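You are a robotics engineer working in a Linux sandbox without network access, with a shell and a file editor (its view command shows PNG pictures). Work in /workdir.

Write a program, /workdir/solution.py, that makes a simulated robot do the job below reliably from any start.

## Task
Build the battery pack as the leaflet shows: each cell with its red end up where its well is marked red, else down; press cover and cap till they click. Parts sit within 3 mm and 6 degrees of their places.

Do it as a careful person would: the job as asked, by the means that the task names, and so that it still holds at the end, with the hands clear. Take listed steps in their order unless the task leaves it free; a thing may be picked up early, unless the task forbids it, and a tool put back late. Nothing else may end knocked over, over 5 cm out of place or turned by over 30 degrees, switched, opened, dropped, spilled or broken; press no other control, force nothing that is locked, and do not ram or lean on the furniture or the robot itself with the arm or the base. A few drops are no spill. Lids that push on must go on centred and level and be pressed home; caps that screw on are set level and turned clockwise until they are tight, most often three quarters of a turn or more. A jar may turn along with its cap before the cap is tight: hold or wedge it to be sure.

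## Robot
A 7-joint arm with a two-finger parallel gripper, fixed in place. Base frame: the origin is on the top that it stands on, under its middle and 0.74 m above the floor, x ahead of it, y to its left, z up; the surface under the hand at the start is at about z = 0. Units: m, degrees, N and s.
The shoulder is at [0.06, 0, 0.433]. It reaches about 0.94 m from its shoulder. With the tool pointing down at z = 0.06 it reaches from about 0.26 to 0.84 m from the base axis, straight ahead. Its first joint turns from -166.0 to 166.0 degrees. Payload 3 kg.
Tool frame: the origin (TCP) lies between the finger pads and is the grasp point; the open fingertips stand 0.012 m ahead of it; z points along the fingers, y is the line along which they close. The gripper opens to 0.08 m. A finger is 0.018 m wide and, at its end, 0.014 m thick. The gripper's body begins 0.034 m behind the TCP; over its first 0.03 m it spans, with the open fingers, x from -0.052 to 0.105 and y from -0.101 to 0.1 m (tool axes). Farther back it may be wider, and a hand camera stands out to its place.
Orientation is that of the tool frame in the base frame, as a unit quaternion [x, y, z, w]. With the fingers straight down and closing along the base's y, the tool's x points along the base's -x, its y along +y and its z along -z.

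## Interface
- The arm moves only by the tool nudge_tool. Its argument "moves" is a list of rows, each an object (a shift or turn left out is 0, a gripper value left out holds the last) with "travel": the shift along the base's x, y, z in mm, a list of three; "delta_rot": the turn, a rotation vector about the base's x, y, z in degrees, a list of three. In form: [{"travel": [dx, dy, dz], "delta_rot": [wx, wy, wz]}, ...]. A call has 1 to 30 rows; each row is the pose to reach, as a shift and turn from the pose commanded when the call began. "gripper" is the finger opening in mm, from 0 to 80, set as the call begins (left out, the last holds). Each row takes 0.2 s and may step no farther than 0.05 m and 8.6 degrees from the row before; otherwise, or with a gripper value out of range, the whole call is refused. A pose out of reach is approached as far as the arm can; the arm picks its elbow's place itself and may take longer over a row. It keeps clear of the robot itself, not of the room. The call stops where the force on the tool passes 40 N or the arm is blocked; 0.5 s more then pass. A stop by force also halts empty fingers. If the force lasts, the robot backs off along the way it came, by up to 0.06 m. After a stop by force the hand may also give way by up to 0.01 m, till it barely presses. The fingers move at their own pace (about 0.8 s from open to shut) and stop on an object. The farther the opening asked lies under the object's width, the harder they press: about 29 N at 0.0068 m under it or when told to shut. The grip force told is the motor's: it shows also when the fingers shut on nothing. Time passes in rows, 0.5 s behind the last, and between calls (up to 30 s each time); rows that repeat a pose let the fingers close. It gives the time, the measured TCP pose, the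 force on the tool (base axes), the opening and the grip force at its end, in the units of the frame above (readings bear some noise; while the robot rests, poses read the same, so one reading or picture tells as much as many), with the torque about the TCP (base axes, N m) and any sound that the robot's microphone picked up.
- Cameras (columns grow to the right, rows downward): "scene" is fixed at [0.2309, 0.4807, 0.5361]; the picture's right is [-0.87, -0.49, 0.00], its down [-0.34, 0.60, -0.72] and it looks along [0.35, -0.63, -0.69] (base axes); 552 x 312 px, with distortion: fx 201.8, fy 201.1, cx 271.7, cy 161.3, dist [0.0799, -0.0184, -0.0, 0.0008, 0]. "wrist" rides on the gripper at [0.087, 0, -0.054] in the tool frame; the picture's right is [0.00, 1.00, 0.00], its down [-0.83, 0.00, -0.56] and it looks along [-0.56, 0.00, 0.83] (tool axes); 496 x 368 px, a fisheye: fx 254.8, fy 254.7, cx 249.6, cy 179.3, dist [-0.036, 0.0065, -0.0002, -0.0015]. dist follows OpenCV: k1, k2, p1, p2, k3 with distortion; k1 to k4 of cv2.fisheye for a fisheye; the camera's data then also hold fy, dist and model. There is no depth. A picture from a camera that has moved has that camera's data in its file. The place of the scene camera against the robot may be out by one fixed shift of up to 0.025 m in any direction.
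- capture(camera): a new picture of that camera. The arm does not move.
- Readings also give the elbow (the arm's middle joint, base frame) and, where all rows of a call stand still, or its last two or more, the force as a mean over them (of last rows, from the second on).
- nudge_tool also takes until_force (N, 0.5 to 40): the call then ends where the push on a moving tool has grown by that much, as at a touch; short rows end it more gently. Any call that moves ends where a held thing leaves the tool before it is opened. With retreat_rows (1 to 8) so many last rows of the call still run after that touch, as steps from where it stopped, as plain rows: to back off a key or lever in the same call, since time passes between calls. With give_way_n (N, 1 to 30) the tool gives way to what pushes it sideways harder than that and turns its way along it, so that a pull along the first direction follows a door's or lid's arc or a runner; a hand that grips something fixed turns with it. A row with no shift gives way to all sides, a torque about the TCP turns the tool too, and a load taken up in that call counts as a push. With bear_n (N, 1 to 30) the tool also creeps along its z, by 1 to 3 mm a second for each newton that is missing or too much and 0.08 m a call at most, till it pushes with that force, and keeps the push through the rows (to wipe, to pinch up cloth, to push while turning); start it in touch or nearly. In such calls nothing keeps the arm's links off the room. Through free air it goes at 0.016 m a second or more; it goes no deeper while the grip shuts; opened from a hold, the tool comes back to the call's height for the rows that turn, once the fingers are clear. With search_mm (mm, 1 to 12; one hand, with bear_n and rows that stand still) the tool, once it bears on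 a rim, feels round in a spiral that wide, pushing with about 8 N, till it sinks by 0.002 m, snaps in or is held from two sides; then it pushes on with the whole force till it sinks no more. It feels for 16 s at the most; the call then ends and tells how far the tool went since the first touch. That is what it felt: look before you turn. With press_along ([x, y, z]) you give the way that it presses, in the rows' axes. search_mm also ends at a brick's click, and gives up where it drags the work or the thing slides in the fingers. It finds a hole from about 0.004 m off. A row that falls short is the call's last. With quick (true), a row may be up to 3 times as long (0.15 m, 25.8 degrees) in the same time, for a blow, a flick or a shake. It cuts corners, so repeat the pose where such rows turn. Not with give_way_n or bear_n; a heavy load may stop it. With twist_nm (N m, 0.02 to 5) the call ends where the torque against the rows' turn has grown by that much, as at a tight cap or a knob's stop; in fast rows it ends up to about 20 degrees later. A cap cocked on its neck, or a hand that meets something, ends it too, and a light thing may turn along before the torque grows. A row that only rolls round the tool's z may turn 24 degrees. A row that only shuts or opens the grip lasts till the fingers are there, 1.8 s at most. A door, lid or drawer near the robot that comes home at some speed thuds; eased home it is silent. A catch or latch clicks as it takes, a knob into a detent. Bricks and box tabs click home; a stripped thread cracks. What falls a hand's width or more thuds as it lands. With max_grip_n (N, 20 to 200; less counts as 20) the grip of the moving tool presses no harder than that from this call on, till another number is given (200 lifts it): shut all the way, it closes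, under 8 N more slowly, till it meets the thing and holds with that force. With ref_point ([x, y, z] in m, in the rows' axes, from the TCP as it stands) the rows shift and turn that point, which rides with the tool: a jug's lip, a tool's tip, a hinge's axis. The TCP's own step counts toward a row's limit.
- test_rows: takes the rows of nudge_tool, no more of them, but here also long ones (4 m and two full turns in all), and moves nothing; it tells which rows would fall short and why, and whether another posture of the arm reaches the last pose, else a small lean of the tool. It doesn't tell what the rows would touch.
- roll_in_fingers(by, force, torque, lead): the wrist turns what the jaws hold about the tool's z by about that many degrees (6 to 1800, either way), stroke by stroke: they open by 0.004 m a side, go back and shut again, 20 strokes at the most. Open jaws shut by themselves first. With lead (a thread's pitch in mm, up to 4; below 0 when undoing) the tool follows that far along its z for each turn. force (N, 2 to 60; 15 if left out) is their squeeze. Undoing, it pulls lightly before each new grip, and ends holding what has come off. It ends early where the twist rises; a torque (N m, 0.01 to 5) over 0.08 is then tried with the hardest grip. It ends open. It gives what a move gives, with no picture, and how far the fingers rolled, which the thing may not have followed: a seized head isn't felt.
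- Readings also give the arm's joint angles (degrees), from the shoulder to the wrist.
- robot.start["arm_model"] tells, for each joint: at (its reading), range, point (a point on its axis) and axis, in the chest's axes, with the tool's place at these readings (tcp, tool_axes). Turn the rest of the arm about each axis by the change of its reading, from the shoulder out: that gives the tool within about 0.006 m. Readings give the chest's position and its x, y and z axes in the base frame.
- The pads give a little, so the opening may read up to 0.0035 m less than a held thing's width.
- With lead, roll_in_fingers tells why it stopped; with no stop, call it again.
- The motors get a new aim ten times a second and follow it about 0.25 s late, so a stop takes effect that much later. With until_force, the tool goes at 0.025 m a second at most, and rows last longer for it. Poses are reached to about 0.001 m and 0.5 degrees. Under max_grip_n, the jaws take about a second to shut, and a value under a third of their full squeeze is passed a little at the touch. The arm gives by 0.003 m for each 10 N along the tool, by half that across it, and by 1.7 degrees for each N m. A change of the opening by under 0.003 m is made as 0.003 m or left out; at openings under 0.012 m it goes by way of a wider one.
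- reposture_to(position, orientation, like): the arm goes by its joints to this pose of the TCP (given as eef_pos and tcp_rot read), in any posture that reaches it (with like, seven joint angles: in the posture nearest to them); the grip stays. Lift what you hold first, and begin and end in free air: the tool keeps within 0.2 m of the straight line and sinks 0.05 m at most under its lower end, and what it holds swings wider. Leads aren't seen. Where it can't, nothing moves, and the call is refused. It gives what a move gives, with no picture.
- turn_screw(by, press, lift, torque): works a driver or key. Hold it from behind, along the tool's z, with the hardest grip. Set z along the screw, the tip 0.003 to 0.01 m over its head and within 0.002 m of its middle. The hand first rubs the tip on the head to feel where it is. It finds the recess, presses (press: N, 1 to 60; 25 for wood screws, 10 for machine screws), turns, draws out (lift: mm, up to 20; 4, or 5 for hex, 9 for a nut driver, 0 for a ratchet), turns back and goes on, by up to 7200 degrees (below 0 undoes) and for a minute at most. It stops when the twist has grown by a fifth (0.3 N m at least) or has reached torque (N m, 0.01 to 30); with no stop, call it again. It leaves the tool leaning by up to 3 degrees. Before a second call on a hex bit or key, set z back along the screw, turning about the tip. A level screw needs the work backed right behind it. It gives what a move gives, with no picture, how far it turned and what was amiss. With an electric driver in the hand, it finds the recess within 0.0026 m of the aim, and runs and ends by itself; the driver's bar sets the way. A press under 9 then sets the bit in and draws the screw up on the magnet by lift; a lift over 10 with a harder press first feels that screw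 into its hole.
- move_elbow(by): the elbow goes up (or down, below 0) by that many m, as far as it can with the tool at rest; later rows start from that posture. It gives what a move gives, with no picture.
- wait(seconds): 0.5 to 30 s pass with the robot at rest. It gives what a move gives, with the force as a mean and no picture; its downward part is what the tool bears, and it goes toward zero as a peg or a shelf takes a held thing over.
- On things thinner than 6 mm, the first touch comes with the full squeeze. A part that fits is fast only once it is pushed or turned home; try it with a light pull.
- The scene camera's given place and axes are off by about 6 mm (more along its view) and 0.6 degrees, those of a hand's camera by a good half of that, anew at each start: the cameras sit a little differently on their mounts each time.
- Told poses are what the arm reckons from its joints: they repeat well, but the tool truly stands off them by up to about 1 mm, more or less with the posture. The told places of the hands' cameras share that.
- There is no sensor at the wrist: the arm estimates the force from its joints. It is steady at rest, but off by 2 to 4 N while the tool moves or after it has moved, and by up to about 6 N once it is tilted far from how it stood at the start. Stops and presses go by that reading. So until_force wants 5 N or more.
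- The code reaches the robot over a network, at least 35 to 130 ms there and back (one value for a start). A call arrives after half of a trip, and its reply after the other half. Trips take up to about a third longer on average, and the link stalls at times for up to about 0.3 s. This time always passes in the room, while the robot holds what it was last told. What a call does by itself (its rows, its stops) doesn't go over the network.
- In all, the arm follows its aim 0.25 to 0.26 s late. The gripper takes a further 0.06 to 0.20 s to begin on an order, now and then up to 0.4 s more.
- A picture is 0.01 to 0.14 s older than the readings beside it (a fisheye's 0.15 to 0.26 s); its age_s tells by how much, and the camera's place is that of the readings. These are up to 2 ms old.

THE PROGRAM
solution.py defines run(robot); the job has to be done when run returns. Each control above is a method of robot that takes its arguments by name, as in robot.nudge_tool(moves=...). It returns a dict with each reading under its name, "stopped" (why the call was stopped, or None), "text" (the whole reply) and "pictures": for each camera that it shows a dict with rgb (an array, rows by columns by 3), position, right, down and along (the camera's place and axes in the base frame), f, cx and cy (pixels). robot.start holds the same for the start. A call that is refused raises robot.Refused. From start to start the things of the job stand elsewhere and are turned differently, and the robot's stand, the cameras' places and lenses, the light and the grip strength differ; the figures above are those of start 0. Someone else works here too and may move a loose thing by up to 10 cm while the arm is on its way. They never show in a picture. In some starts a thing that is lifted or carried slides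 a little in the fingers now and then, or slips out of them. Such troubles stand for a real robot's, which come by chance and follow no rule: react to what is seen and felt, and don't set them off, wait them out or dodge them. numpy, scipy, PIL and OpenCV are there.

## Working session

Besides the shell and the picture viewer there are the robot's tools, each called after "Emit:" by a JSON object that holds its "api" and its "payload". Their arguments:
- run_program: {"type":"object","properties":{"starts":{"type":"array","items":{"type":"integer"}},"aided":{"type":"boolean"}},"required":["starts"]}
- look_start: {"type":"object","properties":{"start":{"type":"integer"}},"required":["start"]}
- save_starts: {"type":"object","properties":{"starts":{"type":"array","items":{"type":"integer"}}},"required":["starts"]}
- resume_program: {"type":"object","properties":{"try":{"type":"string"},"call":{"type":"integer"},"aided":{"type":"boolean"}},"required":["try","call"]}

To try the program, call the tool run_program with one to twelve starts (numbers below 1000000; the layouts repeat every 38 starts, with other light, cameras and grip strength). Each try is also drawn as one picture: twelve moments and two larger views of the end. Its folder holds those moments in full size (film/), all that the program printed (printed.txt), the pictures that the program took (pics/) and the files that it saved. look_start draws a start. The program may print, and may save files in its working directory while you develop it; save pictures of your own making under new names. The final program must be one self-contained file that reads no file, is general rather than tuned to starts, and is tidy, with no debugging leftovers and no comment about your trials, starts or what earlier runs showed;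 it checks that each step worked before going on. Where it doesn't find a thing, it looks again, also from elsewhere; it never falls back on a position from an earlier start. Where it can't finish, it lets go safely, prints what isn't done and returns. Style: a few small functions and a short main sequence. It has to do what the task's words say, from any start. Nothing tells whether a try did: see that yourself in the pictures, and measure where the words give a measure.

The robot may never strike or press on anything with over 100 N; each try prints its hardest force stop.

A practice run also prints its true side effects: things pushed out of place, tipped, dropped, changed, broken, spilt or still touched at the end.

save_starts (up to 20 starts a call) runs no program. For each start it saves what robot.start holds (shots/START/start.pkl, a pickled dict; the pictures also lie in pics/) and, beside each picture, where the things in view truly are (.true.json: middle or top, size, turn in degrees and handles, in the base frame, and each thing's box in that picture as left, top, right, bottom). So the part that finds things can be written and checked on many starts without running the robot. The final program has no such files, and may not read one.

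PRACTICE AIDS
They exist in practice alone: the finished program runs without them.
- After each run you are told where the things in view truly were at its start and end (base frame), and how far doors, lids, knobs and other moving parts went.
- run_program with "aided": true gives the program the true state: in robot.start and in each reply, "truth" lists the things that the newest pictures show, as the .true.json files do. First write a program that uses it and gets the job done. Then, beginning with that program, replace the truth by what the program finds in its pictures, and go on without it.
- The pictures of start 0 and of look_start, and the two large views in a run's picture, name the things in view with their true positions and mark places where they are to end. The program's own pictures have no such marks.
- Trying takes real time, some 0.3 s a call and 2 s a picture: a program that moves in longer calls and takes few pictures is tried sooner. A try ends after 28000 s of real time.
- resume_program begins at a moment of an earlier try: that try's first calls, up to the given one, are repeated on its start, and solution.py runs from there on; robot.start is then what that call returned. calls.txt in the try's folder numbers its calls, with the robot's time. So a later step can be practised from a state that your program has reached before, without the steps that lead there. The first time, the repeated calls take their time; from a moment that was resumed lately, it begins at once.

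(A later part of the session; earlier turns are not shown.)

```bash
cd /workdir && ls && wc -l src/*.py && cat build.py n.sh && cat src/f_job.py
```

```text
M1.pkl
brief.py
build.py
dv.py
e1.py
e2.py
e3.py
e4.py
e5.py
ed.py
explore_lib.py
m2.py
meas.pkl
meas.py
meas2.py
meas3.py
mont.py
moved.py
n.sh
o1.txt
o2.txt
pics
runs
shots
show.py
solution.py
src
src_v1
src_v2
start0
summ.py
t1.py
t10.py
t11.py
t12.py
t13.py
t14.py
t15.py
t16.py
t17.py
t18.py
t19.py
t2.py
t20.py
t21.py
t22.py
t23.py
t24.py
t25.py
t26.py
t27.py
t28.py
t29.py
t3.py
t30.py
t31.py
t32.py
t4.py
t5.py
t6.py
t7.py
t8.py
t9.py
v
vis0.py
   94 src/a_geom.py
  155 src/b_parts.py
  186 src/c_vision.py
  170 src/d_arm.py
   37 src/dev.py
  263 src/e_bench.py
  254 src/f_job.py
  149 src/geom.py
  119 src/proto.py
   23 src/x_dbg.py
   19 src/x_drop.py
   39 src/x_fit.py
    9 src/x_survey.py
    9 src/x_t.py
 1526 total
import sys,re
names=['a_geom','b_parts','c_vision','d_arm','e_bench']+[a for a in sys.argv[1:] if a!='final']
s=''.join(open(f'/workdir/src/{n}.py').read().rstrip('\n').lstrip('\n')+'\n\n\n' for n in names).rstrip('\n')+'\n'
if 'final' in sys.argv: s=''.join(l for l in s.splitlines(True) if not l.rstrip().endswith('#D'))
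else: s+=open('/workdir/src/dev.py').read()
open('/workdir/solution.py','w').write(s); compile(s,'solution.py','exec'); print(len(s.splitlines()),'lines')
#!/bin/bash
# n.sh run from to
awk -v a=$2 -v b=$3 '{n=substr($1,2,length($1)-2)+0} n>=a && n<=b' runs/$1/notes.txt | grep -v -E "${4:-  seen|track|in hand|lowered|seated|peck|unwound|cand|gripper': 0.0}" | sed "s/{'out of reach, approached as far as the arm can': //; s/(1 is at the shoulder)//" | cut -c1-${5:-200}
# ---------------------------------------------------------------- taking a part

HAND_POINTS = lattice(HAND, 0.012)


def strain(tool, opening, solids):
    """How much a tool pose is to be avoided: for want of room, for its lean, for the wrist's twist or cramp."""
    solids = [(middle, half) for middle, half in solids if apart(middle, tool) < 0.16 + norm(half)]
    body, tips = (gap(apply(tool, points), solids) for points in (HAND_POINTS, lattice(fingers(opening), 0.004)))
    twist = polar(tool)[3]
    return (4 * max(0, 1 - body / 0.012) ** 2 + 4 * max(0, 1 - tips / 0.0025) ** 2
            + tilt(tool @ DOWN) / (20 * DEG) + 0.2 * abs(twist) + (twist / (140 * DEG)) ** 16
            + (cramp(at_least(raised(tool, 0.05), 0.13)) / 0.018) ** 2)


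def shaded(arm, part, T, tool):
    """The share of a part that the plinth hides from the hand's camera."""
    return hidden(apply(T, lattice(part.solids, 1)), (tool @ arm.mount)[:3, 3], PLINTH).mean()


def plan(arm, bench, part, T, grasps, seats, limit=25):
    """The easiest way to take a part from T to one of some seats: the grasp, T turned to suit it, and the seat."""
    def taking(tool, grasp):
        return (grasp.cost + strain(tool, grasp.width + 0.016, solids) + 4 * shaded(arm, part, T, raised(tool, 0.022))
                + 1.5 * sum(norm(tool - tried) < 0.05 for tried in arm.tried))

    solids, starts = [TABLE] + BASE + solids_of(bench.others(part, T)), part.turned(T)
    take = np.array([[taking(start @ grasp.tool, grasp) for start in starts] for grasp in grasps])
    put = np.array([[strain(raised(seat, part.drop) @ grasp.tool, grasp.width + 0.004, solids) for seat in seats]
                    for grasp in grasps])
    arm.unwind()
    while (costs := take.min(1) + put.min(1)).min() < limit:
        best = costs.argmin()
        grasp, start, seat = grasps[best], take[best].argmin(), put[best].argmin()
        if not arm.reaches(starts[start] @ grasp.tool, 0.15):
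            take[best, start] = np.inf
        elif not arm.reaches(seats[seat] @ grasp.tool, 0.17):
            put[best, seat] = np.inf
        else:
            note("  plan", part.name, fmt(starts[start]), "grasp", fmt(grasp.tool @ DOWN), "cost", take[best, start], put[best, seat], "unreached", np.isinf(take).sum(), np.isinf(put).sum(), "twists", np.round([polar(P @ grasp.tool)[3] / DEG for P in (starts[start], seats[seat])]))  #D
            return grasp, starts[start], seats[seat]
    raise Setback(f"the hand can't get at the {part.name}")


def approach(arm, bench, part, T, grasp):
    """Brings the open hand close over a part, and sees that it is still there, with room round it. Gives its pose."""
    def crowding():
        return strain(T @ grasp.tool, grasp.width + 0.016, solids_of(bench.others(part, T)))

    planned = crowding()
    bench.cross(raised(T @ grasp.tool, 0.08), gripper=min(80, grasp.width / MM + 18))
    bench.observe([arm.look()], T, 0.16)
    T = bench.recall(part, T)
    if crowding() > planned + 3:
        raise Setback(f"something is in the way of the {part.name}")
    arm.move(raised(T @ grasp.tool, 0.022), until_force=10)
    if shaded(arm, part, T, arm.pose) > 0.6:
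        return T
    seen, match = bench.measure(part, T, [arm.look()])
    note("  near", fmt(seen), match)  #D
    if match < 0.4 or apart(seen, T) > 0.005:
        raise Setback(f"the {part.name} is not where it was seen")
    return seen


def pick(arm, bench, part, T, grasp):
    """Grips a part, and measures how it lies in the fingers."""
    bench.doubted.append(T)
    arm.tried.append(T @ grasp.tool)
    T = approach(arm, bench, part, T, grasp)
    tool = T @ grasp.tool
    if not arm.attempt(tool, tool, until_force=8) and arm.pose[2, 3] > tool[2, 3] + 0.003:
        raise Setback(f"the hand met something over the {part.name}")
    arm.grip(0)
    if abs(arm.opening - grasp.width) > 0.004:
        arm.grip(max(arm.opening, grasp.width) + 0.012)
        raise Setback(f"the {part.name} was not gripped")
    seen, match = bench.measure(part, T, [arm.look()], (4, 3, 2, 2))
    note("  gripped", fmt(inv(grasp.tool) @ inv(seen) @ arm.pose), match)  #D
    bench.doubted.pop()
    bench.forget(part, T)
    arm.load, arm.held = part, inv(arm.pose) @ (seen if match > 0.4 else T)


def check_hold(arm, bench):
    """Sees whether the held part has slid or turned between the pads, and notes how it lies now. Gives the view."""
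    def slid(x):
        return pose(x[0], x[3], x[1], 0, x[2]) @ arm.held

    view = arm.look()
    (_, before), (x, after) = (
        adjust(arm.load, [view], lambda x, _: inv(arm.mount) @ slid(x), leeway, spans, solids_of(bench.pack))
        for leeway, spans in (([2e-5, 2e-5, 5e-4, 5e-4], (2, 2)), ([0.01, 0.01, 0.2, 5e-4], (16, 12, 8, 6, 4, 3, 2, 2))))
    note("  in hand", np.round(x / [MM, MM, DEG, MM], 1), before, after, "SLID" if after > before + 0.15 else "")  #D
    if after > before + 0.15:
        arm.held = slid(x)
    return view


# ---------------------------------------------------------------- placing a part

def set_down(arm, bench, spot):
    """Puts the held part on the table."""
    bench.cross(spot @ inv(arm.held))
    check_hold(arm, bench)
    arm.move(raised(spot @ inv(arm.held), 0.008), until_force=10)
    arm.attempt(raised(arm.aim, -0.02), until_force=6)
    part = arm.load
    arm.release()
    bench.loose.append((part, spot))
    bench.observe([arm.look()], spot, 0.1)


def stand_up(arm, bench, part, T):
    """Stands a lying cell on a clear spot. If the hand has no room to slant, it only lays the cell where there is."""
    spots = bench.clear_spots(part)
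    try:
        grasp, T, spot = plan(arm, bench, part, T, SLANTED, spots, 11)
    except Setback:
        solids = BASE + solids_of(bench.others(part, T))
        laid = pose(-CELL_HEIGHT / 2, 0, CELL_RADIUS, pitch=90 * DEG)
        spots = sorted((spot @ laid for spot in spots),
                       key=lambda spot: strain(spot @ SLANTED[0].tool, 0.04, solids))
        grasp, T, spot = plan(arm, bench, part, T, SHIFTING, spots[:8])
    pick(arm, bench, part, T, grasp)
    set_down(arm, bench, spot)


def enter(arm, bench, seat):
    """Feels for the way in by light touches, each at the shift and turn that are likeliest after the misses so far."""
    part, length = arm.load, arm.load.solids[0][1][0] if arm.load.turns else 0
    spots = np.mgrid[-3:3.1:0.25, -3:3.1:0.25, -1.2:1.3:0.4].reshape(3, -1).T * [MM, MM, DEG]
    prior = odds = np.exp(-norm(spots[:, :2] @ arm.pose[:2, :3] / [1.4 * MM, 0.8 * MM, 1.4 * MM], axis=1) ** 2
                          - (spots[:, 2] / (0.7 * DEG)) ** 2)
    for touch in range(1, 31):
        held, (x, y, yaw) = arm.held, spots[odds.argmax()]
        goal = pose(x, y, part.entry) @ seat @ pose(yaw=yaw) @ inv(held)
        arm.home_in(raised(goal, 0.0025))
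        sank = arm.attempt(raised(goal, -0.005), until_force=6) or arm.pose[2, 3] < goal[2, 3] - 0.003
        shift, turn = (arm.pose @ held - seat)[:2, 3], numbers(inv(seat) @ arm.pose @ held)[3]
        note("  peck", (spots[odds.argmax()] / [MM, MM, DEG]).round(1), ((arm.pose @ held - seat)[:3, 3] / MM).round(1), turn / DEG, sank)  #D
        misfit = np.hypot(norm(spots[:, :2] - shift, axis=1), length * (spots[:, 2] - turn))
        odds = odds * (1 - 0.9 * np.exp(-(misfit / (0.8 * MM)) ** 4))
        if (sank and part.turns) or touch % 5 == 0:
            check_hold(arm, bench)
        if sank and tilt(arm.pose @ arm.held) < 2 * DEG:
            return
        if sank or arm.held is not held:
            odds = prior
            arm.move(raised(arm.aim, 0.012))
    raise Setback(f"the {part.name} did not go in")


def press(arm, clicks):
    """Pushes straight down until there has been a click more than that."""
    for force in (12, 20, 30, 30):
        if arm.clicks == clicks:
            arm.attempt(*[arm.aim] * 8, bear_n=force, press_along=[0, 0, -1])
    if arm.clicks == clicks:
        raise Setback(f"the {arm.load.name} did not click")


def insert(arm, bench, guide, offset):
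    """Lowers the held part onto its seat, which lies at an offset from a part of the pack, and sees where it is then."""
    part, clicks = arm.load, arm.clicks
    bench.cross(bench.seat(guide, offset) @ inv(arm.held))
    view = check_hold(arm, bench)
    bench.track(guide, view, moved(view.tool @ arm.held, part.solids))
    seat = bench.seat(guide, offset)
    arm.move(raised(seat @ inv(arm.held), part.entry + 0.007), until_force=10)
    enter(arm, bench, seat)
    arm.attempt(raised(arm.aim, (seat @ inv(arm.held) - arm.aim)[2, 3] + part.drop - MM), until_force=6)
    note("  lowered", fmt(inv(seat) @ arm.pose @ arm.held))  #D
    if part.clicks:
        press(arm, clicks)
    arm.release()
    view = arm.look()
    T, match = bench.measure(part, seat, [view])
    note("  seated", fmt(inv(seat) @ T), match)  #D
    seen = match > 0.4 and on_seat(part, T, seat)
    if not seen and not part.clicks:
        raise Setback(f"the {part.name} is not in its place")
    bench.loose.append((part, T if seen else seat))
    bench.track(guide, view, moved(seat, part.solids))


# ---------------------------------------------------------------- the job

def put_aside(arm, bench):
    """Lifts the hand, and sets down what it holds."""
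    arm.attempt(raised(arm.aim, 0.04))
    if arm.load:
        part, grasp = arm.load, Grasp(inv(arm.held), arm.opening)
        set_down(arm, bench, plan(arm, bench, part, arm.pose @ arm.held, [grasp], bench.clear_spots(part))[2])


def advance(arm, bench, part, guide, offset):
    """Takes a part of that kind a step nearer to its seat: a lying cell is stood up, anything else is put in."""
    T = bench.find(part)
    if not part.turns and tilt(T) > 35 * DEG:
        stand_up(arm, bench, part, T)
    else:
        grasp, T, seat = plan(arm, bench, part, T, part.grasps, part.turned(bench.seat(guide, offset)))
        pick(arm, bench, part, T, grasp)
        insert(arm, bench, guide, inv(bench.seat(guide, pose())) @ seat)


def install(arm, bench, part, guide, offsets):
    """Fills the seats that lie at some offsets from a part of the pack. After a setback, it looks again and goes on."""
    trouble, arm.tried, clicks = None, [], arm.clicks
    for _ in range(len(offsets) + 14):
        try:
            if trouble is not None:
                put_aside(arm, bench)
                bench.look_around(trouble)
                trouble = None
            if not part.clicks or arm.clicks > clicks:
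                offsets = [offset for offset in offsets if not bench.adopt(part, bench.seat(guide, offset))]
            if not offsets:
                return
            note("==", part.name, fmt(offsets[0])[:3])  #D
            advance(arm, bench, part, guide, offsets[0])
        except Setback as setback:
            note("SETBACK", setback, fmt(arm.pose))  #D
            print(f"Trying again, as {setback}.")
            trouble = arm.pose if trouble is None else trouble
    raise Setback(f"the {part.name} could not be put in")


def steps(red_wells):
    """The leaflet's steps: a kind of part, the part that guides it, and its seats as seen from that part."""
    wells = {RED_CELL: red_wells, WHITE_CELL: [well for well in WELLS if well not in red_wells]}
    return [(SPACER, CASE, [pose(z=FLOOR)]),
            *((cell, SPACER, [pose(x * MM, y * MM) for x, y in wells[cell]]) for cell in wells),
            (BOARD, SPACER, [pose(z=CELL_HEIGHT)]),
            (COVER, SPACER, [pose(z=RIM - FLOOR)]),
            (CAP, COVER, [pose(0.026, 0, 0.0605)])]


def run(robot):
    arm, bench = Arm(robot), None
    try:
        bench = Bench(arm)
        for step in steps(bench.red_wells):
            install(arm, bench, *step)
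        print("The battery pack is built.")
    except Setback as setback:
        built = [part for part, _ in bench.pack] if bench else []
        left = [part.name for part, count in SUPPLY.items() if part.grasps and built.count(part) < count]
        print(f"Stopped, as {setback}. Still to be put in: {', '.join(left)}.")
        with contextlib.suppress(Setback):
            put_aside(arm, bench)
    with contextlib.suppress(Setback):
        arm.move(at_least(arm.aim, 0.22))
```

```bash
cd /workdir && cat src/a_geom.py src/b_parts.py
```

```text
"""Builds the battery pack: spacer, eight cells, link board, cover and cap.

Each part is found by fitting its outline to pictures of the hand's camera, gripped where the hand has most room,
and felt into its place by light touches. A part that was moved, has slid or has fallen is sought and taken anew.
"""
import contextlib
import itertools
from dataclasses import dataclass, field

import cv2
import numpy as np
from scipy.ndimage import gaussian_filter, gaussian_filter1d, maximum_filter
from scipy.spatial.transform import Rotation

MM = 0.001
DEG = np.pi / 180
inv = np.linalg.inv
norm = np.linalg.norm
RANDOM = np.random.default_rng(0)


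# ---------------------------------------------------------------- geometry

def pose(x=0.0, y=0.0, z=0.0, yaw=0.0, pitch=0.0, roll=0.0):
    T = np.eye(4)
    T[:3, :3] = Rotation.from_euler("ZYX", [yaw, pitch, roll]).as_matrix()
    T[:3, 3] = x, y, z
    return T


def numbers(T):
    """The arguments of pose() that give T."""
    return np.r_[T[:3, 3], Rotation.from_matrix(T[:3, :3]).as_euler("ZYX")]


def apply(T, points):
    return points @ T[:3, :3].T + T[:3, 3]


def raised(T, height):
    return pose(z=height) @ T


def apart(A, B):
    """The level distance between two poses."""
    return norm(A[:2, 3] - B[:2, 3])


def wrap(angle):
    return (angle + np.pi) % (2 * np.pi) - np.pi


def tilt(T):
    """The angle between a pose's z and the vertical."""
    return np.arccos(np.clip(T[2, 2], -1, 1))


def box(x, y, z):
    """A solid, from its spans in mm: the pose of its middle and its half sizes."""
    spans = np.array([x, y, z]) * MM
    return pose(*spans.mean(1)), abs(spans[:, 1] - spans[:, 0]) / 2


def moved(T, solids):
    return [(T @ middle, half) for middle, half in solids]


def hidden(points, eye, solids):
    """Which points lie behind a solid, seen from the eye."""
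    behind = np.zeros(len(points), bool)
    for middle, half in solids:
        a, b = apply(inv(middle), eye), apply(inv(middle), points)
        t = (np.array([-half, half])[:, None] - a) / (b - a + 1e-12)
        enter, leave = t.min(0).max(1), t.max(0).min(1)
        behind |= (enter < leave) & (enter < 0.99) & (leave > 0)
    return behind


def gap(points, solids):
    """The least distance from the points to the solids; below zero inside one."""
    least = 1.0
    for middle, half in solids:
        d = abs(apply(inv(middle), points)) - half
        least = min(least, (norm(np.maximum(d, 0), axis=1) + np.minimum(d.max(1), 0)).min())
    return least


def lattice(solids, step=0.01):
    """Points that fill the solids."""
    return np.concatenate([
        apply(middle, np.array(list(itertools.product(*[np.linspace(-h, h, int(2 * h / step) + 2) for h in half]))))
        for middle, half in solids])


# ---------------------------------------------------------------- the parts

DOWN = np.diag([-1.0, 1, -1, 1])    # the tool's pose when it points straight down

# A tint is a mix of red, green and blue that is higher inside an outline than outside it.
BRIGHT = np.full(3, 1 / 3)
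RED = np.array([1, -1, 0])
ORANGE = np.array([1, -0.5, -0.3])
WARM = np.array([1, 0, -1])
NOT_GREEN = np.array([0.6, -1, 0.5])


def loop(x, y, z, length, width, radius, tint):
    """Edge points round a level, rounded rectangle (mm); each has a place, a normal, a tangent and a tint."""
    angle = (np.arange(65) + 0.5) * np.pi / 32
    ring = np.c_[np.cos(angle), np.sin(angle)]
    line = np.sign(ring) * [length / 2 - radius, width / 2 - radius] + radius * ring
    arc = np.r_[0, np.cumsum(norm(np.diff(line, axis=0), axis=1))]
    at = np.linspace(0, arc[-1], int(2.5 * arc[-1] ** 0.6), endpoint=False)
    xy, out = (np.c_[np.interp(at, arc, v[:, 0]), np.interp(at, arc, v[:, 1]), 0 * at] for v in (line, ring))
    return np.stack([(xy + [x, y, z]) * MM, out, np.cross([0, 0, 1], out), 0 * out + tint], 1)


def disc(x, y, z, radius, tint):
    return loop(x, y, z, 2 * radius, 2 * radius, radius, tint)


def line(start, end, out, tint):
    """Edge points along a straight line (mm)."""
    points = np.linspace(start, end, int(norm(np.subtract(end, start)) / 12) + 2) * MM
    return np.stack([points] + [0 * points + v for v in (out, points[-1] - points[0], tint)], 1)


def walls(length, width, thickness, height):
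    """Four solids that stand round a hollow (mm)."""
    x, y = length / 2, width / 2
    return [solid for s in (-1, 1) for solid in (box((2 - x, x - 2), (s * y, s * (y - thickness)), (0, height)),
                                                 box((s * x, s * (x - thickness)), (2 - y, y - 2), (0, height)))]


@dataclass
class Grasp:
    tool: np.ndarray        # the tool's pose in the part's frame
    width: float            # the part's width between the pads
    cost: float = 0         # how much less welcome it is than others


def grips(x, z, widths, cost=0):
    """Grasps at a point of a part (mm), for each turn of the hand (degrees) and the part's width that way (mm)."""
    return [Grasp(pose(x * MM, 0, z * MM, yaw * DEG, lean * DEG) @ DOWN, width * MM, cost)
            for yaw, width in widths.items() for lean in (0, 15, -15, 30, 45)]


@dataclass(eq=False)
class Part:
    """A thing in its own frame: the origin is under its middle, x points to the latch end."""
    name: str
    marks: list             # outlines on its faces: holes, labels, contacts
    prisms: list            # the outline of a top, and the heights (mm) at which its wall ends or changes colour
    solids: list
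    turns: int              # in how many turns it looks the same; 0 for a cell
    grasps: list = field(default_factory=list)
    entry: float = 0        # how far above its seat it first meets the pack
    drop: float = 0         # how far above its seat it is let go, to keep the fingers off its neighbours
    floor: float = None     # the height at which cells stand in its holes
    clicks: bool = False

    def turned(self, T):
        """The poses that look the same as T. The first of a tilted cell has its x to the ground."""
        if not self.turns and tilt(T) > 4 * DEG:
            T = pose(*T[:3, 3], np.arctan2(T[1, 2], T[0, 2]), tilt(T))
        return [T @ pose(yaw=yaw) for yaw in np.linspace(0, 2 * np.pi, self.turns or 12, endpoint=False)]

    def outline(self, eye):
        """The marks, and the silhouette as seen from the eye, which has no tint."""
        edges = list(self.marks)
        for top, feet in self.prisms:
            top = top * [[1], [1], [1], [0]]
            facing = ((eye - top[:, 0]) * top[:, 1]).sum(1) > 0
            edges.append(top[facing != (eye[2] > top[0, 0, 2])])
            for foot in feet:
                edges.append(top[facing | (foot == feet[-1] and eye[2] < foot * MM)])
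                edges[-1][:, 0, 2] = foot * MM
            for corner in top[facing != np.roll(facing, 1)]:
                heights = np.arange(feet[-1] * MM + 0.003, corner[0, 2] - 0.002, 0.003)
                edges.append(np.tile(corner, (len(heights), 1, 1)))
                edges[-1][:, 0, 2], edges[-1][:, 2] = heights, [0, 0, 1]
        return np.concatenate(edges)


WELLS = [(x, y) for x in (-39, -13, 13, 39) for y in (-13, 13)]
FLOOR, RIM, CELL_HEIGHT, CELL_RADIUS = 14.3 * MM, 32 * MM, 43 * MM, 11 * MM

CASE = Part(
    "case",
    marks=[disc(x, y, FLOOR / MM, 9, np.array([1, -0.3, 0])) for x, y in WELLS] + [loop(0, 0, 20, 163.4, 103.3, 6, RED)],
    prisms=[(loop(0, 0, RIM / MM, 118, 66, 8.5, -WARM), [20])],
    solids=[box((-80, 80), (-50, 50), (0, 13))] + walls(162, 102, 16, 19) + walls(117, 65, 2, 31), turns=2)
SPACER = Part(
    "spacer",
    marks=[disc(x, y, 30.2, 11.65, -BRIGHT) for x, y in WELLS],
    prisms=[(loop(0, 0, 30.2, 109.7, 57.7, 7.4, BRIGHT), [0])],
    solids=[box((-53, 53), (-27, 27), (1, 29))] + [box((x - 2.2, x + 2.2), (-2.2, 2.2), (29, 51)) for x in (-26, 0, 26)],
    turns=2, grasps=grips(0, 33, {0: 58}) + grips(0, 45, {90: 56.4}, 2), entry=RIM - FLOOR, floor=0)
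RED_CELL = Part(
    "red-up cell",
    marks=[disc(0, 0, 43, 4.3, -RED)],
    prisms=[(disc(0, 0, 42, 11.15, RED), [35.3, 0.2])],
    solids=[solid for yaw in (0, 60, 120) for solid in moved(pose(yaw=yaw * DEG), [box((-9.4, 9.4), (-5.4, 5.4), (1, 42))])],
    turns=0, grasps=grips(0, 44, {0: 22}), entry=30.2 * MM, drop=14 * MM)
WHITE_CELL = Part(
    "white-up cell",
    marks=[disc(0, 0, 43, 9.3, NOT_GREEN)],
    prisms=[(disc(0, 0, 42, 11.15, np.zeros(3)), [7, 0.5])],
    solids=RED_CELL.solids, turns=0, grasps=RED_CELL.grasps, entry=RED_CELL.entry, drop=RED_CELL.drop)
BOARD = Part(
    "link board",
    marks=[disc(x, 0, 2.4, 2.7, -ORANGE) for x in (-26, 0)]
    + [loop(x, y, 2.4, 24.2, 8.2, 0.3, -WARM) for x in (-26, 1) for y in (-15, 15)]
    + [loop(x, 0, 46.2, 4.2, 12.2, 0.3, WARM) for x in (21, 31)],
    prisms=[(loop(0, 0, 2.4, 104.2, 52.2, 8.6, RED), [0])],
    solids=[box((-50, 50), (-24, 24), (0.5, 1.5)), box((15, 37), (-9.5, 9.5), (2, 45))],
    turns=1, grasps=grips(26, 42, {0: 18, 90: 21, 180: 18, 270: 21}), entry=8 * MM)
COVER = Part(
    "cover",
    marks=[loop(-25.2, 0, 38.7, 50.3, 40.3, 0.3, BRIGHT), loop(26, 0, 71.8, 25.8, 21.8, 0.3, -BRIGHT)],
    prisms=[(loop(0, 0, 38.7, 118, 66, 8.6, NOT_GREEN), [0]), (loop(26, 0, 71.8, 33.8, 29.7, 5.7, BRIGHT), [38.7])],
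    solids=[box((-56, 56), (-30, 30), (1, 38)), box((10.5, 41.5), (-13, 13), (38, 71))],
    turns=1, grasps=grips(26, 68, {0: 30, 90: 34, 180: 30, 270: 34}), entry=12.5 * MM, clicks=True)
CAP = Part(
    "cap", marks=[],
    prisms=[(loop(0, 0, 14.8, 41, 37, 8.1, ORANGE), [0])],
    solids=[box((-18, 18), (-16, 16), (1, 14))],
    turns=2, grasps=grips(0, 17, {0: 37, 90: 41}), entry=11.5 * MM, clicks=True)
STAND = Part(
    "cell stand",
    marks=[disc(x, y, 17, 12, -BRIGHT) for x in (-27, 27) for y in (-27, 27)],
    prisms=[(loop(0, 0, 17, 100, 100, 6, RED), [0])],
    solids=[box((-48, 48), (-48, 48), (0, 16.5))], turns=4, floor=5 * MM)
LEAFLET = Part(
    "leaflet",
    marks=[line((-210, 0, 6), (210, 0, 6), (0, -1, 0), BRIGHT)]
    + [line((s * 210, 6, 16), (s * 210, 60, 110), (s, 0, 0), BRIGHT) for s in (-1, 1)],
    prisms=[], solids=moved(pose(roll=60 * DEG), [box((-209, 209), (6, 305), (-30, 2))]), turns=1)
TABLE = box((-2000, 2000), (-2000, 2000), (-100, -0.5))
SUPPLY = {STAND: 2, SPACER: 1, COVER: 1, BOARD: 1, RED_CELL: 4, WHITE_CELL: 4, CAP: 1}

# The hand can hold a cell both lying and standing if it slants; the other grasps only serve to shift a lying one.
SLANTED = [Grasp(pose(-0.0055, 0, 0.036, pitch=-lean * DEG) @ pose(yaw=yaw * DEG) @ DOWN, 2 * CELL_RADIUS, cost)
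           for lean, yaw, cost in ((40, 0, 0), (60, 180, 2))]
SHIFTING = [Grasp(pose(x * MM, 0, z * MM, pitch=-lean * DEG) @ pose(yaw=yaw * DEG) @ DOWN, width * MM)
            for x, z, lean, widths in ((-4, 21.5, 90, {0: 22, 90: 43, 180: 22, 270: 43}),
                                       (-5.5, 9, 130, {180: 22}), (-5.5, 9, 110, {0: 22, 180: 22}),
                                       (-5.5, 34, 50, {0: 22}), (-5.5, 34, 70, {0: 22, 180: 22}))
            for yaw, width in widths.items()]
```

```bash
cd /workdir && cat src/c_vision.py src/d_arm.py
```

```text
# ---------------------------------------------------------------- seeing

class View:
    """A picture of the hand's camera, with the tool's pose and the camera's mount."""

    def __init__(self, picture, tool, mount, opening):
        self.lens, self.tool, self.camera = picture, tool, tool @ mount
        self.rgb = cv2.GaussianBlur(picture["rgb"].astype(np.float32), (0, 0), 0.6)
        self.fingers = moved(tool, fingers(opening))

    def pixels(self, points):
        """Projects points of the camera's frame through the fisheye."""
        r = np.hypot(points[..., 0], points[..., 1]) + 1e-12
        angle = np.arctan2(r, points[..., 2])
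        scale = angle * np.polyval([*self.lens["dist"][3::-1], 1], angle ** 2) / r
        lens = self.lens
        return points[..., :2] * scale[..., None] * [lens["f"], lens["fy"]] + [lens["cx"], lens["cy"]]

    def sample(self, uv):
        return cv2.remap(self.rgb, uv.astype(np.float32), None, cv2.INTER_CUBIC, borderMode=cv2.BORDER_REPLICATE)

    def shows(self, points, solids=()):
        """Which points are inside the picture and not covered by the hand or the solids."""
        ahead = apply(inv(self.camera), points)
        uv, (h, w) = self.pixels(ahead), self.rgb.shape[:2]
        framed = (ahead[:, 2] > 0) & (uv[:, 1] > 4) & (uv[:, 1] < 0.86 * h) & (norm(uv - [w / 2, h / 2], axis=1) < 0.48 * w)
        return framed & ~hidden(points, self.camera[:3, 3], self.fingers + PLINTH + list(solids))

    def colours(self, points):
        """The colours at a grid of points."""
        return self.sample(self.pixels(apply(inv(self.camera), points))).clip(1)

    def edges(self, outline, T, span):
        """Seeks each point's edge within span pixels (T: the part in the camera's frame).

        Gives where it lies, the way across it, and how much it is to be trusted."""
        point, out, along, tint = outline.transpose(1, 0, 2)
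        uv, outer, ahead = (self.pixels(apply(T, point + 1e-4 * way)) for way in (0, out, along))
        across = (ahead - uv) @ [[0, -1], [1, 0]]
        across *= np.where(((outer - uv) * across).sum(1) < 0, -1, 1)[:, None] / (norm(across, axis=1)[:, None] + 1e-12)
        steps = np.arange(-span - 2, span + 2.01, 0.25)
        rise = 4 * gaussian_filter1d(self.sample(uv[:, None] + steps[:, None] * across[:, None]), 2, 1, 1)[:, 7:-7]
        fall = np.where(tint.any(1)[:, None], -(rise * tint[:, None]).sum(2), 0.6 * norm(rise, axis=2))
        peaks = fall[:, 1:-1] * (fall[:, 1:-1] >= np.maximum(fall[:, :-2], fall[:, 2:]))
        best = (peaks * np.exp(-0.7 * (steps[8:-8] / span) ** 2)).argmax(1)
        a, b, c = (fall[np.arange(len(uv)), best + k] for k in range(3))
        shift = steps[best + 8] + 0.125 * np.clip((a - c) / (a - 2 * b + c - 1e-9), -1, 1)
        return uv + shift[:, None] * across, across, np.clip((peaks[np.arange(len(uv)), best] - 2) / 3, 0, 1)


def adjust(part, views, place, leeway, spans, others=()):
    """Fits numbers x, each within about its leeway of zero, so that the part's edges meet those in the views.

    place(x, view) is the part's pose in the camera's frame. Gives x and the share of edges that were met."""
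    stiffness = (np.array(leeway) + 1e-9) ** -2.0
    x = np.zeros(len(leeway))
    for span in spans:
        errors, slopes, trust = [], [], []
        for view in views:
            T, *nudged = (place(x + 1e-5 * e, view) for e in np.eye(len(x) + 1, len(x), -1))
            outline = part.outline(inv(T)[:3, 3])
            at = view.camera @ T
            outline = outline[view.shows(apply(at, outline[:, 0]), moved(at, part.solids) + list(others))]
            if len(outline):
                goal, across, weight = view.edges(outline, T, span)
                off = np.array([((view.pixels(apply(A, outline[:, 0])) - goal) * across).sum(1) for A in [T] + nudged])
                errors.append(off[0]), slopes.append((off[1:] - off[0]).T / 1e-5), trust.append(weight)
        if not errors:
            return x, 0.0
        e, J, trust = np.concatenate(errors), np.concatenate(slopes), np.concatenate(trust)
        step = np.zeros(len(x))
        for scale in np.geomspace(span, max(0.6, span / 4), 8):
            w = trust / (1 + ((e + J @ step) / scale) ** 2) ** 2
            step = -np.linalg.solve(J.T * w @ J + np.diag(stiffness), J.T * w @ e + stiffness * x)
        x = x + step
    return x, trust[abs(e + J @ step) < 0.7].sum() / max(len(e), 30)


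LEVEL = np.array([0.02, 0.02, 0, 0.2, 0, 0])
UPRIGHT = np.array([0.02, 0.02, 0.01, 0.2, 0, 0])
FREE = np.array([0.02, 0.02, 0.01, 0.2, 0.2, 0.2])


def fit(part, T, views, leeway=LEVEL, spans=(6, 4, 3, 2, 2), others=()):
    """Refines a part's pose. Gives the pose and how well it matches, from 0 to 1."""
    def shifted(x):
        return pose(*x[:3]) @ T @ pose(0, 0, 0, *x[3:])

    leeway = leeway * [1, 1, 1, part.turns > 0, 1, 1]
    x, match = adjust(part, views, lambda x, view: inv(view.camera) @ shifted(x), leeway, spans, others)
    return shifted(x), match


def plan_view(view, grid):
    """A view laid flat on a grid of points: its log colours, and how much each point counts."""
    points = grid.reshape(-1, 3)
    to_eye = view.camera[:3, 3] - points
    weight = view.shows(points) * to_eye[:, 2] / norm(to_eye, axis=1) ** 3
    return np.log(np.maximum(view.colours(grid), 0) + 10), weight.reshape(grid.shape[:2]).astype(np.float32)


def slopes(flats, tint):
    """Which way the tint rises at each point of some plan views, as vectors up to 1 long."""
    total = 0
    for colours, weight in flats:
        rise = np.stack([cv2.Sobel(colours @ tint.astype(np.float32), -1, *d) / 8 for d in ((1, 0), (0, 1))])
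        total = total + weight * rise / np.sqrt((rise ** 2).sum(0) + 0.07 ** 2)
    return total / (sum(weight for _, weight in flats) + 1)


def scan(part, views, centre, reach, count):
    """The likeliest poses of a part that stands at the height of centre, within reach of it, and their scores."""
    edges = np.concatenate(part.marks + [top for top, _ in part.prisms if top[0, 3].any()])
    pitch = max(2 * MM, norm(edges[:, 0], axis=1).max() / 38)
    x, y = np.meshgrid(*[np.arange(-reach, reach, pitch)] * 2)
    grid, size = np.stack([x, y, 0 * x], -1) + centre[:3, 3], len(x)
    yaws = np.arange(0, 360 / part.turns, 4) * DEG if part.turns else np.zeros(1)
    score = np.zeros((len(yaws), size, size), np.float32)
    for z in np.unique(edges[:, 0, 2]):
        flats, level = [plan_view(view, grid + [0, 0, z]) for view in views], edges[edges[:, 0, 2] == z]
        for tint in np.unique(level[:, 3], axis=0):
            field, layer = np.pad(slopes(flats, tint), ((0, 0), (40, 40), (40, 40))), level[(level[:, 3] == tint).all(1)]
            for sheet, yaw in zip(score, yaws):
                shifts = np.rint(apply(pose(yaw=yaw), layer[:, 0])[:, :2] / pitch).astype(int) + 40
                for (u, v), (nx, ny, _) in zip(shifts, apply(pose(yaw=yaw), layer[:, 1]).tolist()):
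                    sheet -= nx * field[0, v:v + size, u:u + size] + ny * field[1, v:v + size, u:u + size]
    top = score.max(0) / len(edges)
    rows, cols = np.nonzero(top == maximum_filter(top, 11))
    order = np.argsort(-top[rows, cols])[:count]
    return [(pose(*grid[r, c], yaws[score[:, r, c].argmax()]), top[r, c]) for r, c in zip(rows[order], cols[order])]


def colour_at(points, views, solids=()):
    """The mean colour that the views show at some points."""
    seen = np.concatenate([view.colours(points[None])[0][view.shows(points, solids)] for view in views])
    return seen.sum(0) / max(len(seen), 1) + 1


def redness(colour):
    return (colour[..., 0] - colour[..., 1]) / (colour[..., 0] + colour[..., 1])


def greenness(colour):
    rest = np.maximum(colour[..., 0], colour[..., 2])
    return (colour[..., 1] - rest) / (colour[..., 1] + rest)


# Points on and beside a cell (mm: towards its red end, sideways, towards the eye), and what green and red count there.
SKIN = np.array([(x, 11 * np.sin(a), 11 * np.cos(a), *counts) for a in (-1, 0, 1)
                 for x, counts in ((-19, (1, 0)), (-9, (1, 0)), (1, (1, 0)), (11, (1, -1)), (16, (0, 1.5)), (19, (0, 1.5)))]
                + [(x, y, 0, -1, 0) for x in (-17, -8, 1, 10) for y in (-13.5, 13.5)]
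                + [(18, y, 0, 0, -1) for y in (-13.5, 13.5)] + [(-24, y, 8, -1, 0) for y in (-5, 5)])


def likeness(middles, axes, views):
    """How much the colours in the views are those of cells with these middles, whose red ends point along the axes."""
    total = 0
    for view in views:
        side = np.cross(axes, view.camera[:3, 3] - middles)
        side /= norm(side, axis=1)[:, None]
        colours = view.colours(middles[:, None] + SKIN[:, :3] * MM @ np.stack([axes, side, np.cross(side, axes)], 1))
        tones = greenness(colours).clip(0, 0.3) @ SKIN[:, 3] + (redness(colours) - 0.15).clip(0, 0.3) @ SKIN[:, 4]
        total = total + tones * view.shows(middles)
    return total


def scan_cell(part, views, centre, reach, count, solids):
    """Poses in which a cell may stand, lean or lie within reach of centre: the greenest places, fitted by colours."""
    across = np.arange(-reach, reach, 0.005)
    grid = np.stack(np.meshgrid(across, across, np.arange(0.01, 0.08, 0.005)), -1) + [*centre[:2, 3], 0]
    seen = np.array([view.shows(grid.reshape(-1, 3)) for view in views])
    green = np.array([greenness(view.colours(grid.reshape(len(grid), -1, 3))).ravel().clip(0, 0.4) for view in views])
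    green = gaussian_filter(((green * seen).sum(0) / (seen.sum(0) + 0.5)).reshape(grid.shape[:3]), 1)
    peaks = green == maximum_filter(green, 5)
    places = [point for point in grid[peaks][np.argsort(-green[peaks])[:8 * count]] if gap(point[None], solids) > 0]
    poses = []
    for place in places[:count]:
        mean, spread = np.r_[place, 0, 0, 0], np.repeat([0.006, 1], 3)
        for _ in range(10):
            middles, axes = np.hsplit(RANDOM.normal(mean, spread, (400, 6)), 2)
            axes /= norm(axes, axis=1)[:, None]
            best = np.c_[middles, axes][np.argsort(-likeness(middles, axes, views))[:20]]
            mean, spread = best.mean(0), 0.3 * spread + best.std(0)
        x, y, z = mean[3:] * (1 if part is RED_CELL else -1)
        poses.append(pose(*mean[:3], np.arctan2(y, x), np.arctan2(np.hypot(x, y), z)) @ pose(z=-CELL_HEIGHT / 2))
    return poses
# ---------------------------------------------------------------- the arm

SHOULDER = np.array([0.06, 0, 0.433])
WRIST_MIDDLE = -45 * DEG    # the middle of the last joint's range
PLINTH = [box((-200, 148), (-131, 217), (75, 100)), box((-60, 125), (-70, 70), (100, 430))]
BASE = [box((-200, 148), (-131, 217), (0, 100)), PLINTH[1]]     # the plinth, and what it overhangs
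HAND = [box((-26, 26), (-101, 101), (-130, -34)), box((-52, -26), (-101, 101), (-130, -45)),
        box((26, 101), (-22, 22), (-100, -53)), box((60, 88), (-22, 22), (-53, -38))]


class Setback(Exception):
    """A step did not work."""


def fingers(opening):
    """The fingers as solids in the tool's frame."""
    half = opening / MM / 2
    return [solid for s in (-1, 1) for solid in (box((-9, 9), (s * half, s * (half + 14.5)), (-12, 12)),
                                                 box((-11, 11), (s * (half + 4), s * (half + 28)), (-40, -12)))]


def polar(tool):
    """A tool pose as the arm takes it: reach, bearing, height, the wrist's twist, pitch and roll."""
    x, y, z, yaw, pitch, roll = numbers(pose(-SHOULDER[0]) @ tool @ DOWN)
    bearing = np.arctan2(y, x)
    return np.array([np.hypot(y, x), bearing, z, wrap(bearing - yaw - WRIST_MIDDLE), pitch, roll])


def from_polar(reach, bearing, z, twist, pitch=0.0, roll=0.0):
    x, y = SHOULDER[0] + reach * np.cos(bearing), reach * np.sin(bearing)
    return pose(x, y, z, bearing - twist - WRIST_MIDDLE, pitch, roll) @ DOWN


def cramp(tool):
    """How much nearer to the shoulder a tool pose brings the wrist than the folded elbow allows."""
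    shoulder = apply(inv(tool), SHOULDER)
    return max(0, 0.213 - np.hypot(norm(shoulder[:2]) - 0.088, shoulder[2] + 0.207))


def at_least(tool, height):
    return raised(tool, max(0, height - tool[2, 3]))


def crossing(start, goal, height):
    """The corners of a way from above one tool pose to above another, which turns the hand clear of the base."""
    ends = [at_least(T, height) for T in (start, goal)]
    if norm(ends[0] - ends[1]) < 0.1:
        return ends
    return [ends[0], *(from_polar(0.3, *p[1:]) for p in map(polar, ends) if p[0] < 0.3), ends[1]]


class Arm:
    """Moves the tool to poses in the base frame, and takes pictures with the hand's camera."""

    def __init__(self, robot):
        self.robot, self.state = robot, robot.start
        self.aim = self.pose                # the pose last commanded
        self.load = self.held = None        # the part in the fingers, and its pose in the tool's frame
        self.clicks = 0
        self.tried = []                     # tool poses that have been tried on the part now in work
        picture, camera = robot.start["pictures"]["wrist"], np.eye(4)
        camera[:3] = np.transpose([picture[key] for key in ("right", "down", "along", "position")])
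        self.mount = inv(self.pose) @ camera

    @property
    def pose(self):
        T = pose(*self.state["eef_pos"])
        T[:3, :3] = Rotation.from_quat(self.state["tcp_rot"]).as_matrix()
        return T

    @property
    def opening(self):
        return self.state["gripper_width"]

    def call(self, control, **arguments):
        try:
            reply = getattr(self.robot, control)(**arguments)
        except self.robot.Refused as refusal:
            raise Setback(f"the robot refused: {refusal}") from None
        self.clicks += "snap" in reply.get("heard", "")
        return reply

    def look(self):
        return View(self.call("capture", camera="wrist")["pictures"]["wrist"], self.pose, self.mount, self.opening)

    def path(self, goals, pace=1):
        """Poses, a row apart, that swing round the shoulder through the goals."""
        poses = []
        for a, b in itertools.pairwise(polar(T) for T in [self.aim, *goals]):
            d = b - a
            length, turn = norm([d[0], d[1] * max(a[0], b[0]), d[2]]), norm([d[1] - d[3], d[4], d[5]])
            rows = int(max(length / 0.045 / pace, turn / (8 * DEG) / max(pace, 1))) + 1
            poses += [from_polar(*p) for p in np.linspace(a, b, rows + 1)[1:]]
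        return poses

    def rows(self, poses):
        """The rows that lead through the poses; their turns run on past half a turn."""
        rows, last = [], np.zeros(3)
        for T in poses:
            turn = Rotation.from_matrix((T @ inv(self.aim))[:3, :3]).as_rotvec(degrees=True)
            last = min(turn, turn * (1 - 360 / max(norm(turn), 1)), key=lambda way: norm(way - last))
            rows.append({"travel": ((T - self.aim)[:3, 3] / MM).tolist(), "delta_rot": last.tolist()})
        return rows

    def reaches(self, goal, height):
        """Whether the arm can cross over at that height and come down to the goal."""
        poses = self.path(crossing(self.aim, goal, height) + [goal], 4)
        return "would fall short" not in self.call("test_rows", moves=self.rows(poses))

    def attempt(self, *goals, **options):
        """Moves through the goals. Gives False if the arm was stopped on the way."""
        poses = self.path(goals, 0.6 if self.load else 1)
        for first in range(0, len(poses), 20):
            leg = poses[first:first + 20]
            self.state = self.call("nudge_tool", moves=self.rows(leg), **options)
            stopped = self.state["stopped"] or ""
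            if self.load and ("left the tool" in stopped or self.opening < 0.005):
                name, self.load, self.aim = self.load.name, None, self.pose
                raise Setback(f"the {name} slipped from the fingers")
            if "as much as was asked" in stopped:
                self.aim = raised(leg[-1], (self.pose - leg[-1])[2, 3])
                return False
            if stopped or "out of reach" in self.state["text"] or apart(self.pose, leg[-1]) > 0.01:
                self.aim = self.pose
                return False
            self.aim = self.pose if "bear_n" in options else leg[-1]
        return True

    def move(self, *goals, **options):
        """Moves through the goals and comes to rest."""
        if not self.attempt(*goals, goals[-1], **options):
            raise Setback((self.state["stopped"] or "the arm fell short").split(";")[0])
        if norm((self.pose - self.aim)[:3, 3]) > 1.5 * MM and norm(self.state["wrist_force"]) < 5:
            self.aim = self.pose

    def home_in(self, goal, **options):
        """Moves to the goal, making up for half of the error with which the arm has met its last aim."""
        self.aim = from_polar(*(polar(self.aim) + wrap(polar(self.pose) - polar(self.aim)) / 2))
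        self.move(goal, **options)

    def travel(self, goal, height, **options):
        """Rises to the height, crosses over and comes down to the goal."""
        if not self.reaches(goal, height):
            self.unwind()
        up, *way, over = crossing(self.aim, goal, height)
        self.move(up, up, *way, over, over, goal, **options)

    def unwind(self):
        """Takes the hand away from the base, and the elbow back into the upright plane, which it leaves for work there."""
        reach, bearing, _, twist = polar(self.aim)[:4]
        wound, goal = np.abs(self.state["joint angles"])[[2, 4]].max() > 45, from_polar(0.42, bearing, 0.28, 0)
        if wound or reach < 0.28:
            self.attempt(at_least(self.aim, 0.15 if self.load else 0.125), from_polar(0.42, bearing, 0.28, twist), goal)
        if wound:
            note("  unwinding", self.state["joint angles"])  #D
            with contextlib.suppress(Setback):
                self.state = self.call("reposture_to", position=goal[:3, 3].tolist(),
                                       orientation=Rotation.from_matrix(goal[:3, :3]).as_quat().tolist(),
                                       like=[bearing / DEG, 0, 0, 148, 0, 32, WRIST_MIDDLE / DEG])
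                self.aim = self.pose
                note("  unwound", self.state["joint angles"])  #D

    def grip(self, opening):
        self.move(self.aim, gripper=float(np.clip(opening / MM, 0, 80)))

    def release(self):
        """Lets go, and lifts the hand clear."""
        self.load = None
        self.grip(self.opening + 0.008)
        self.move(raised(self.aim, 0.05))
```

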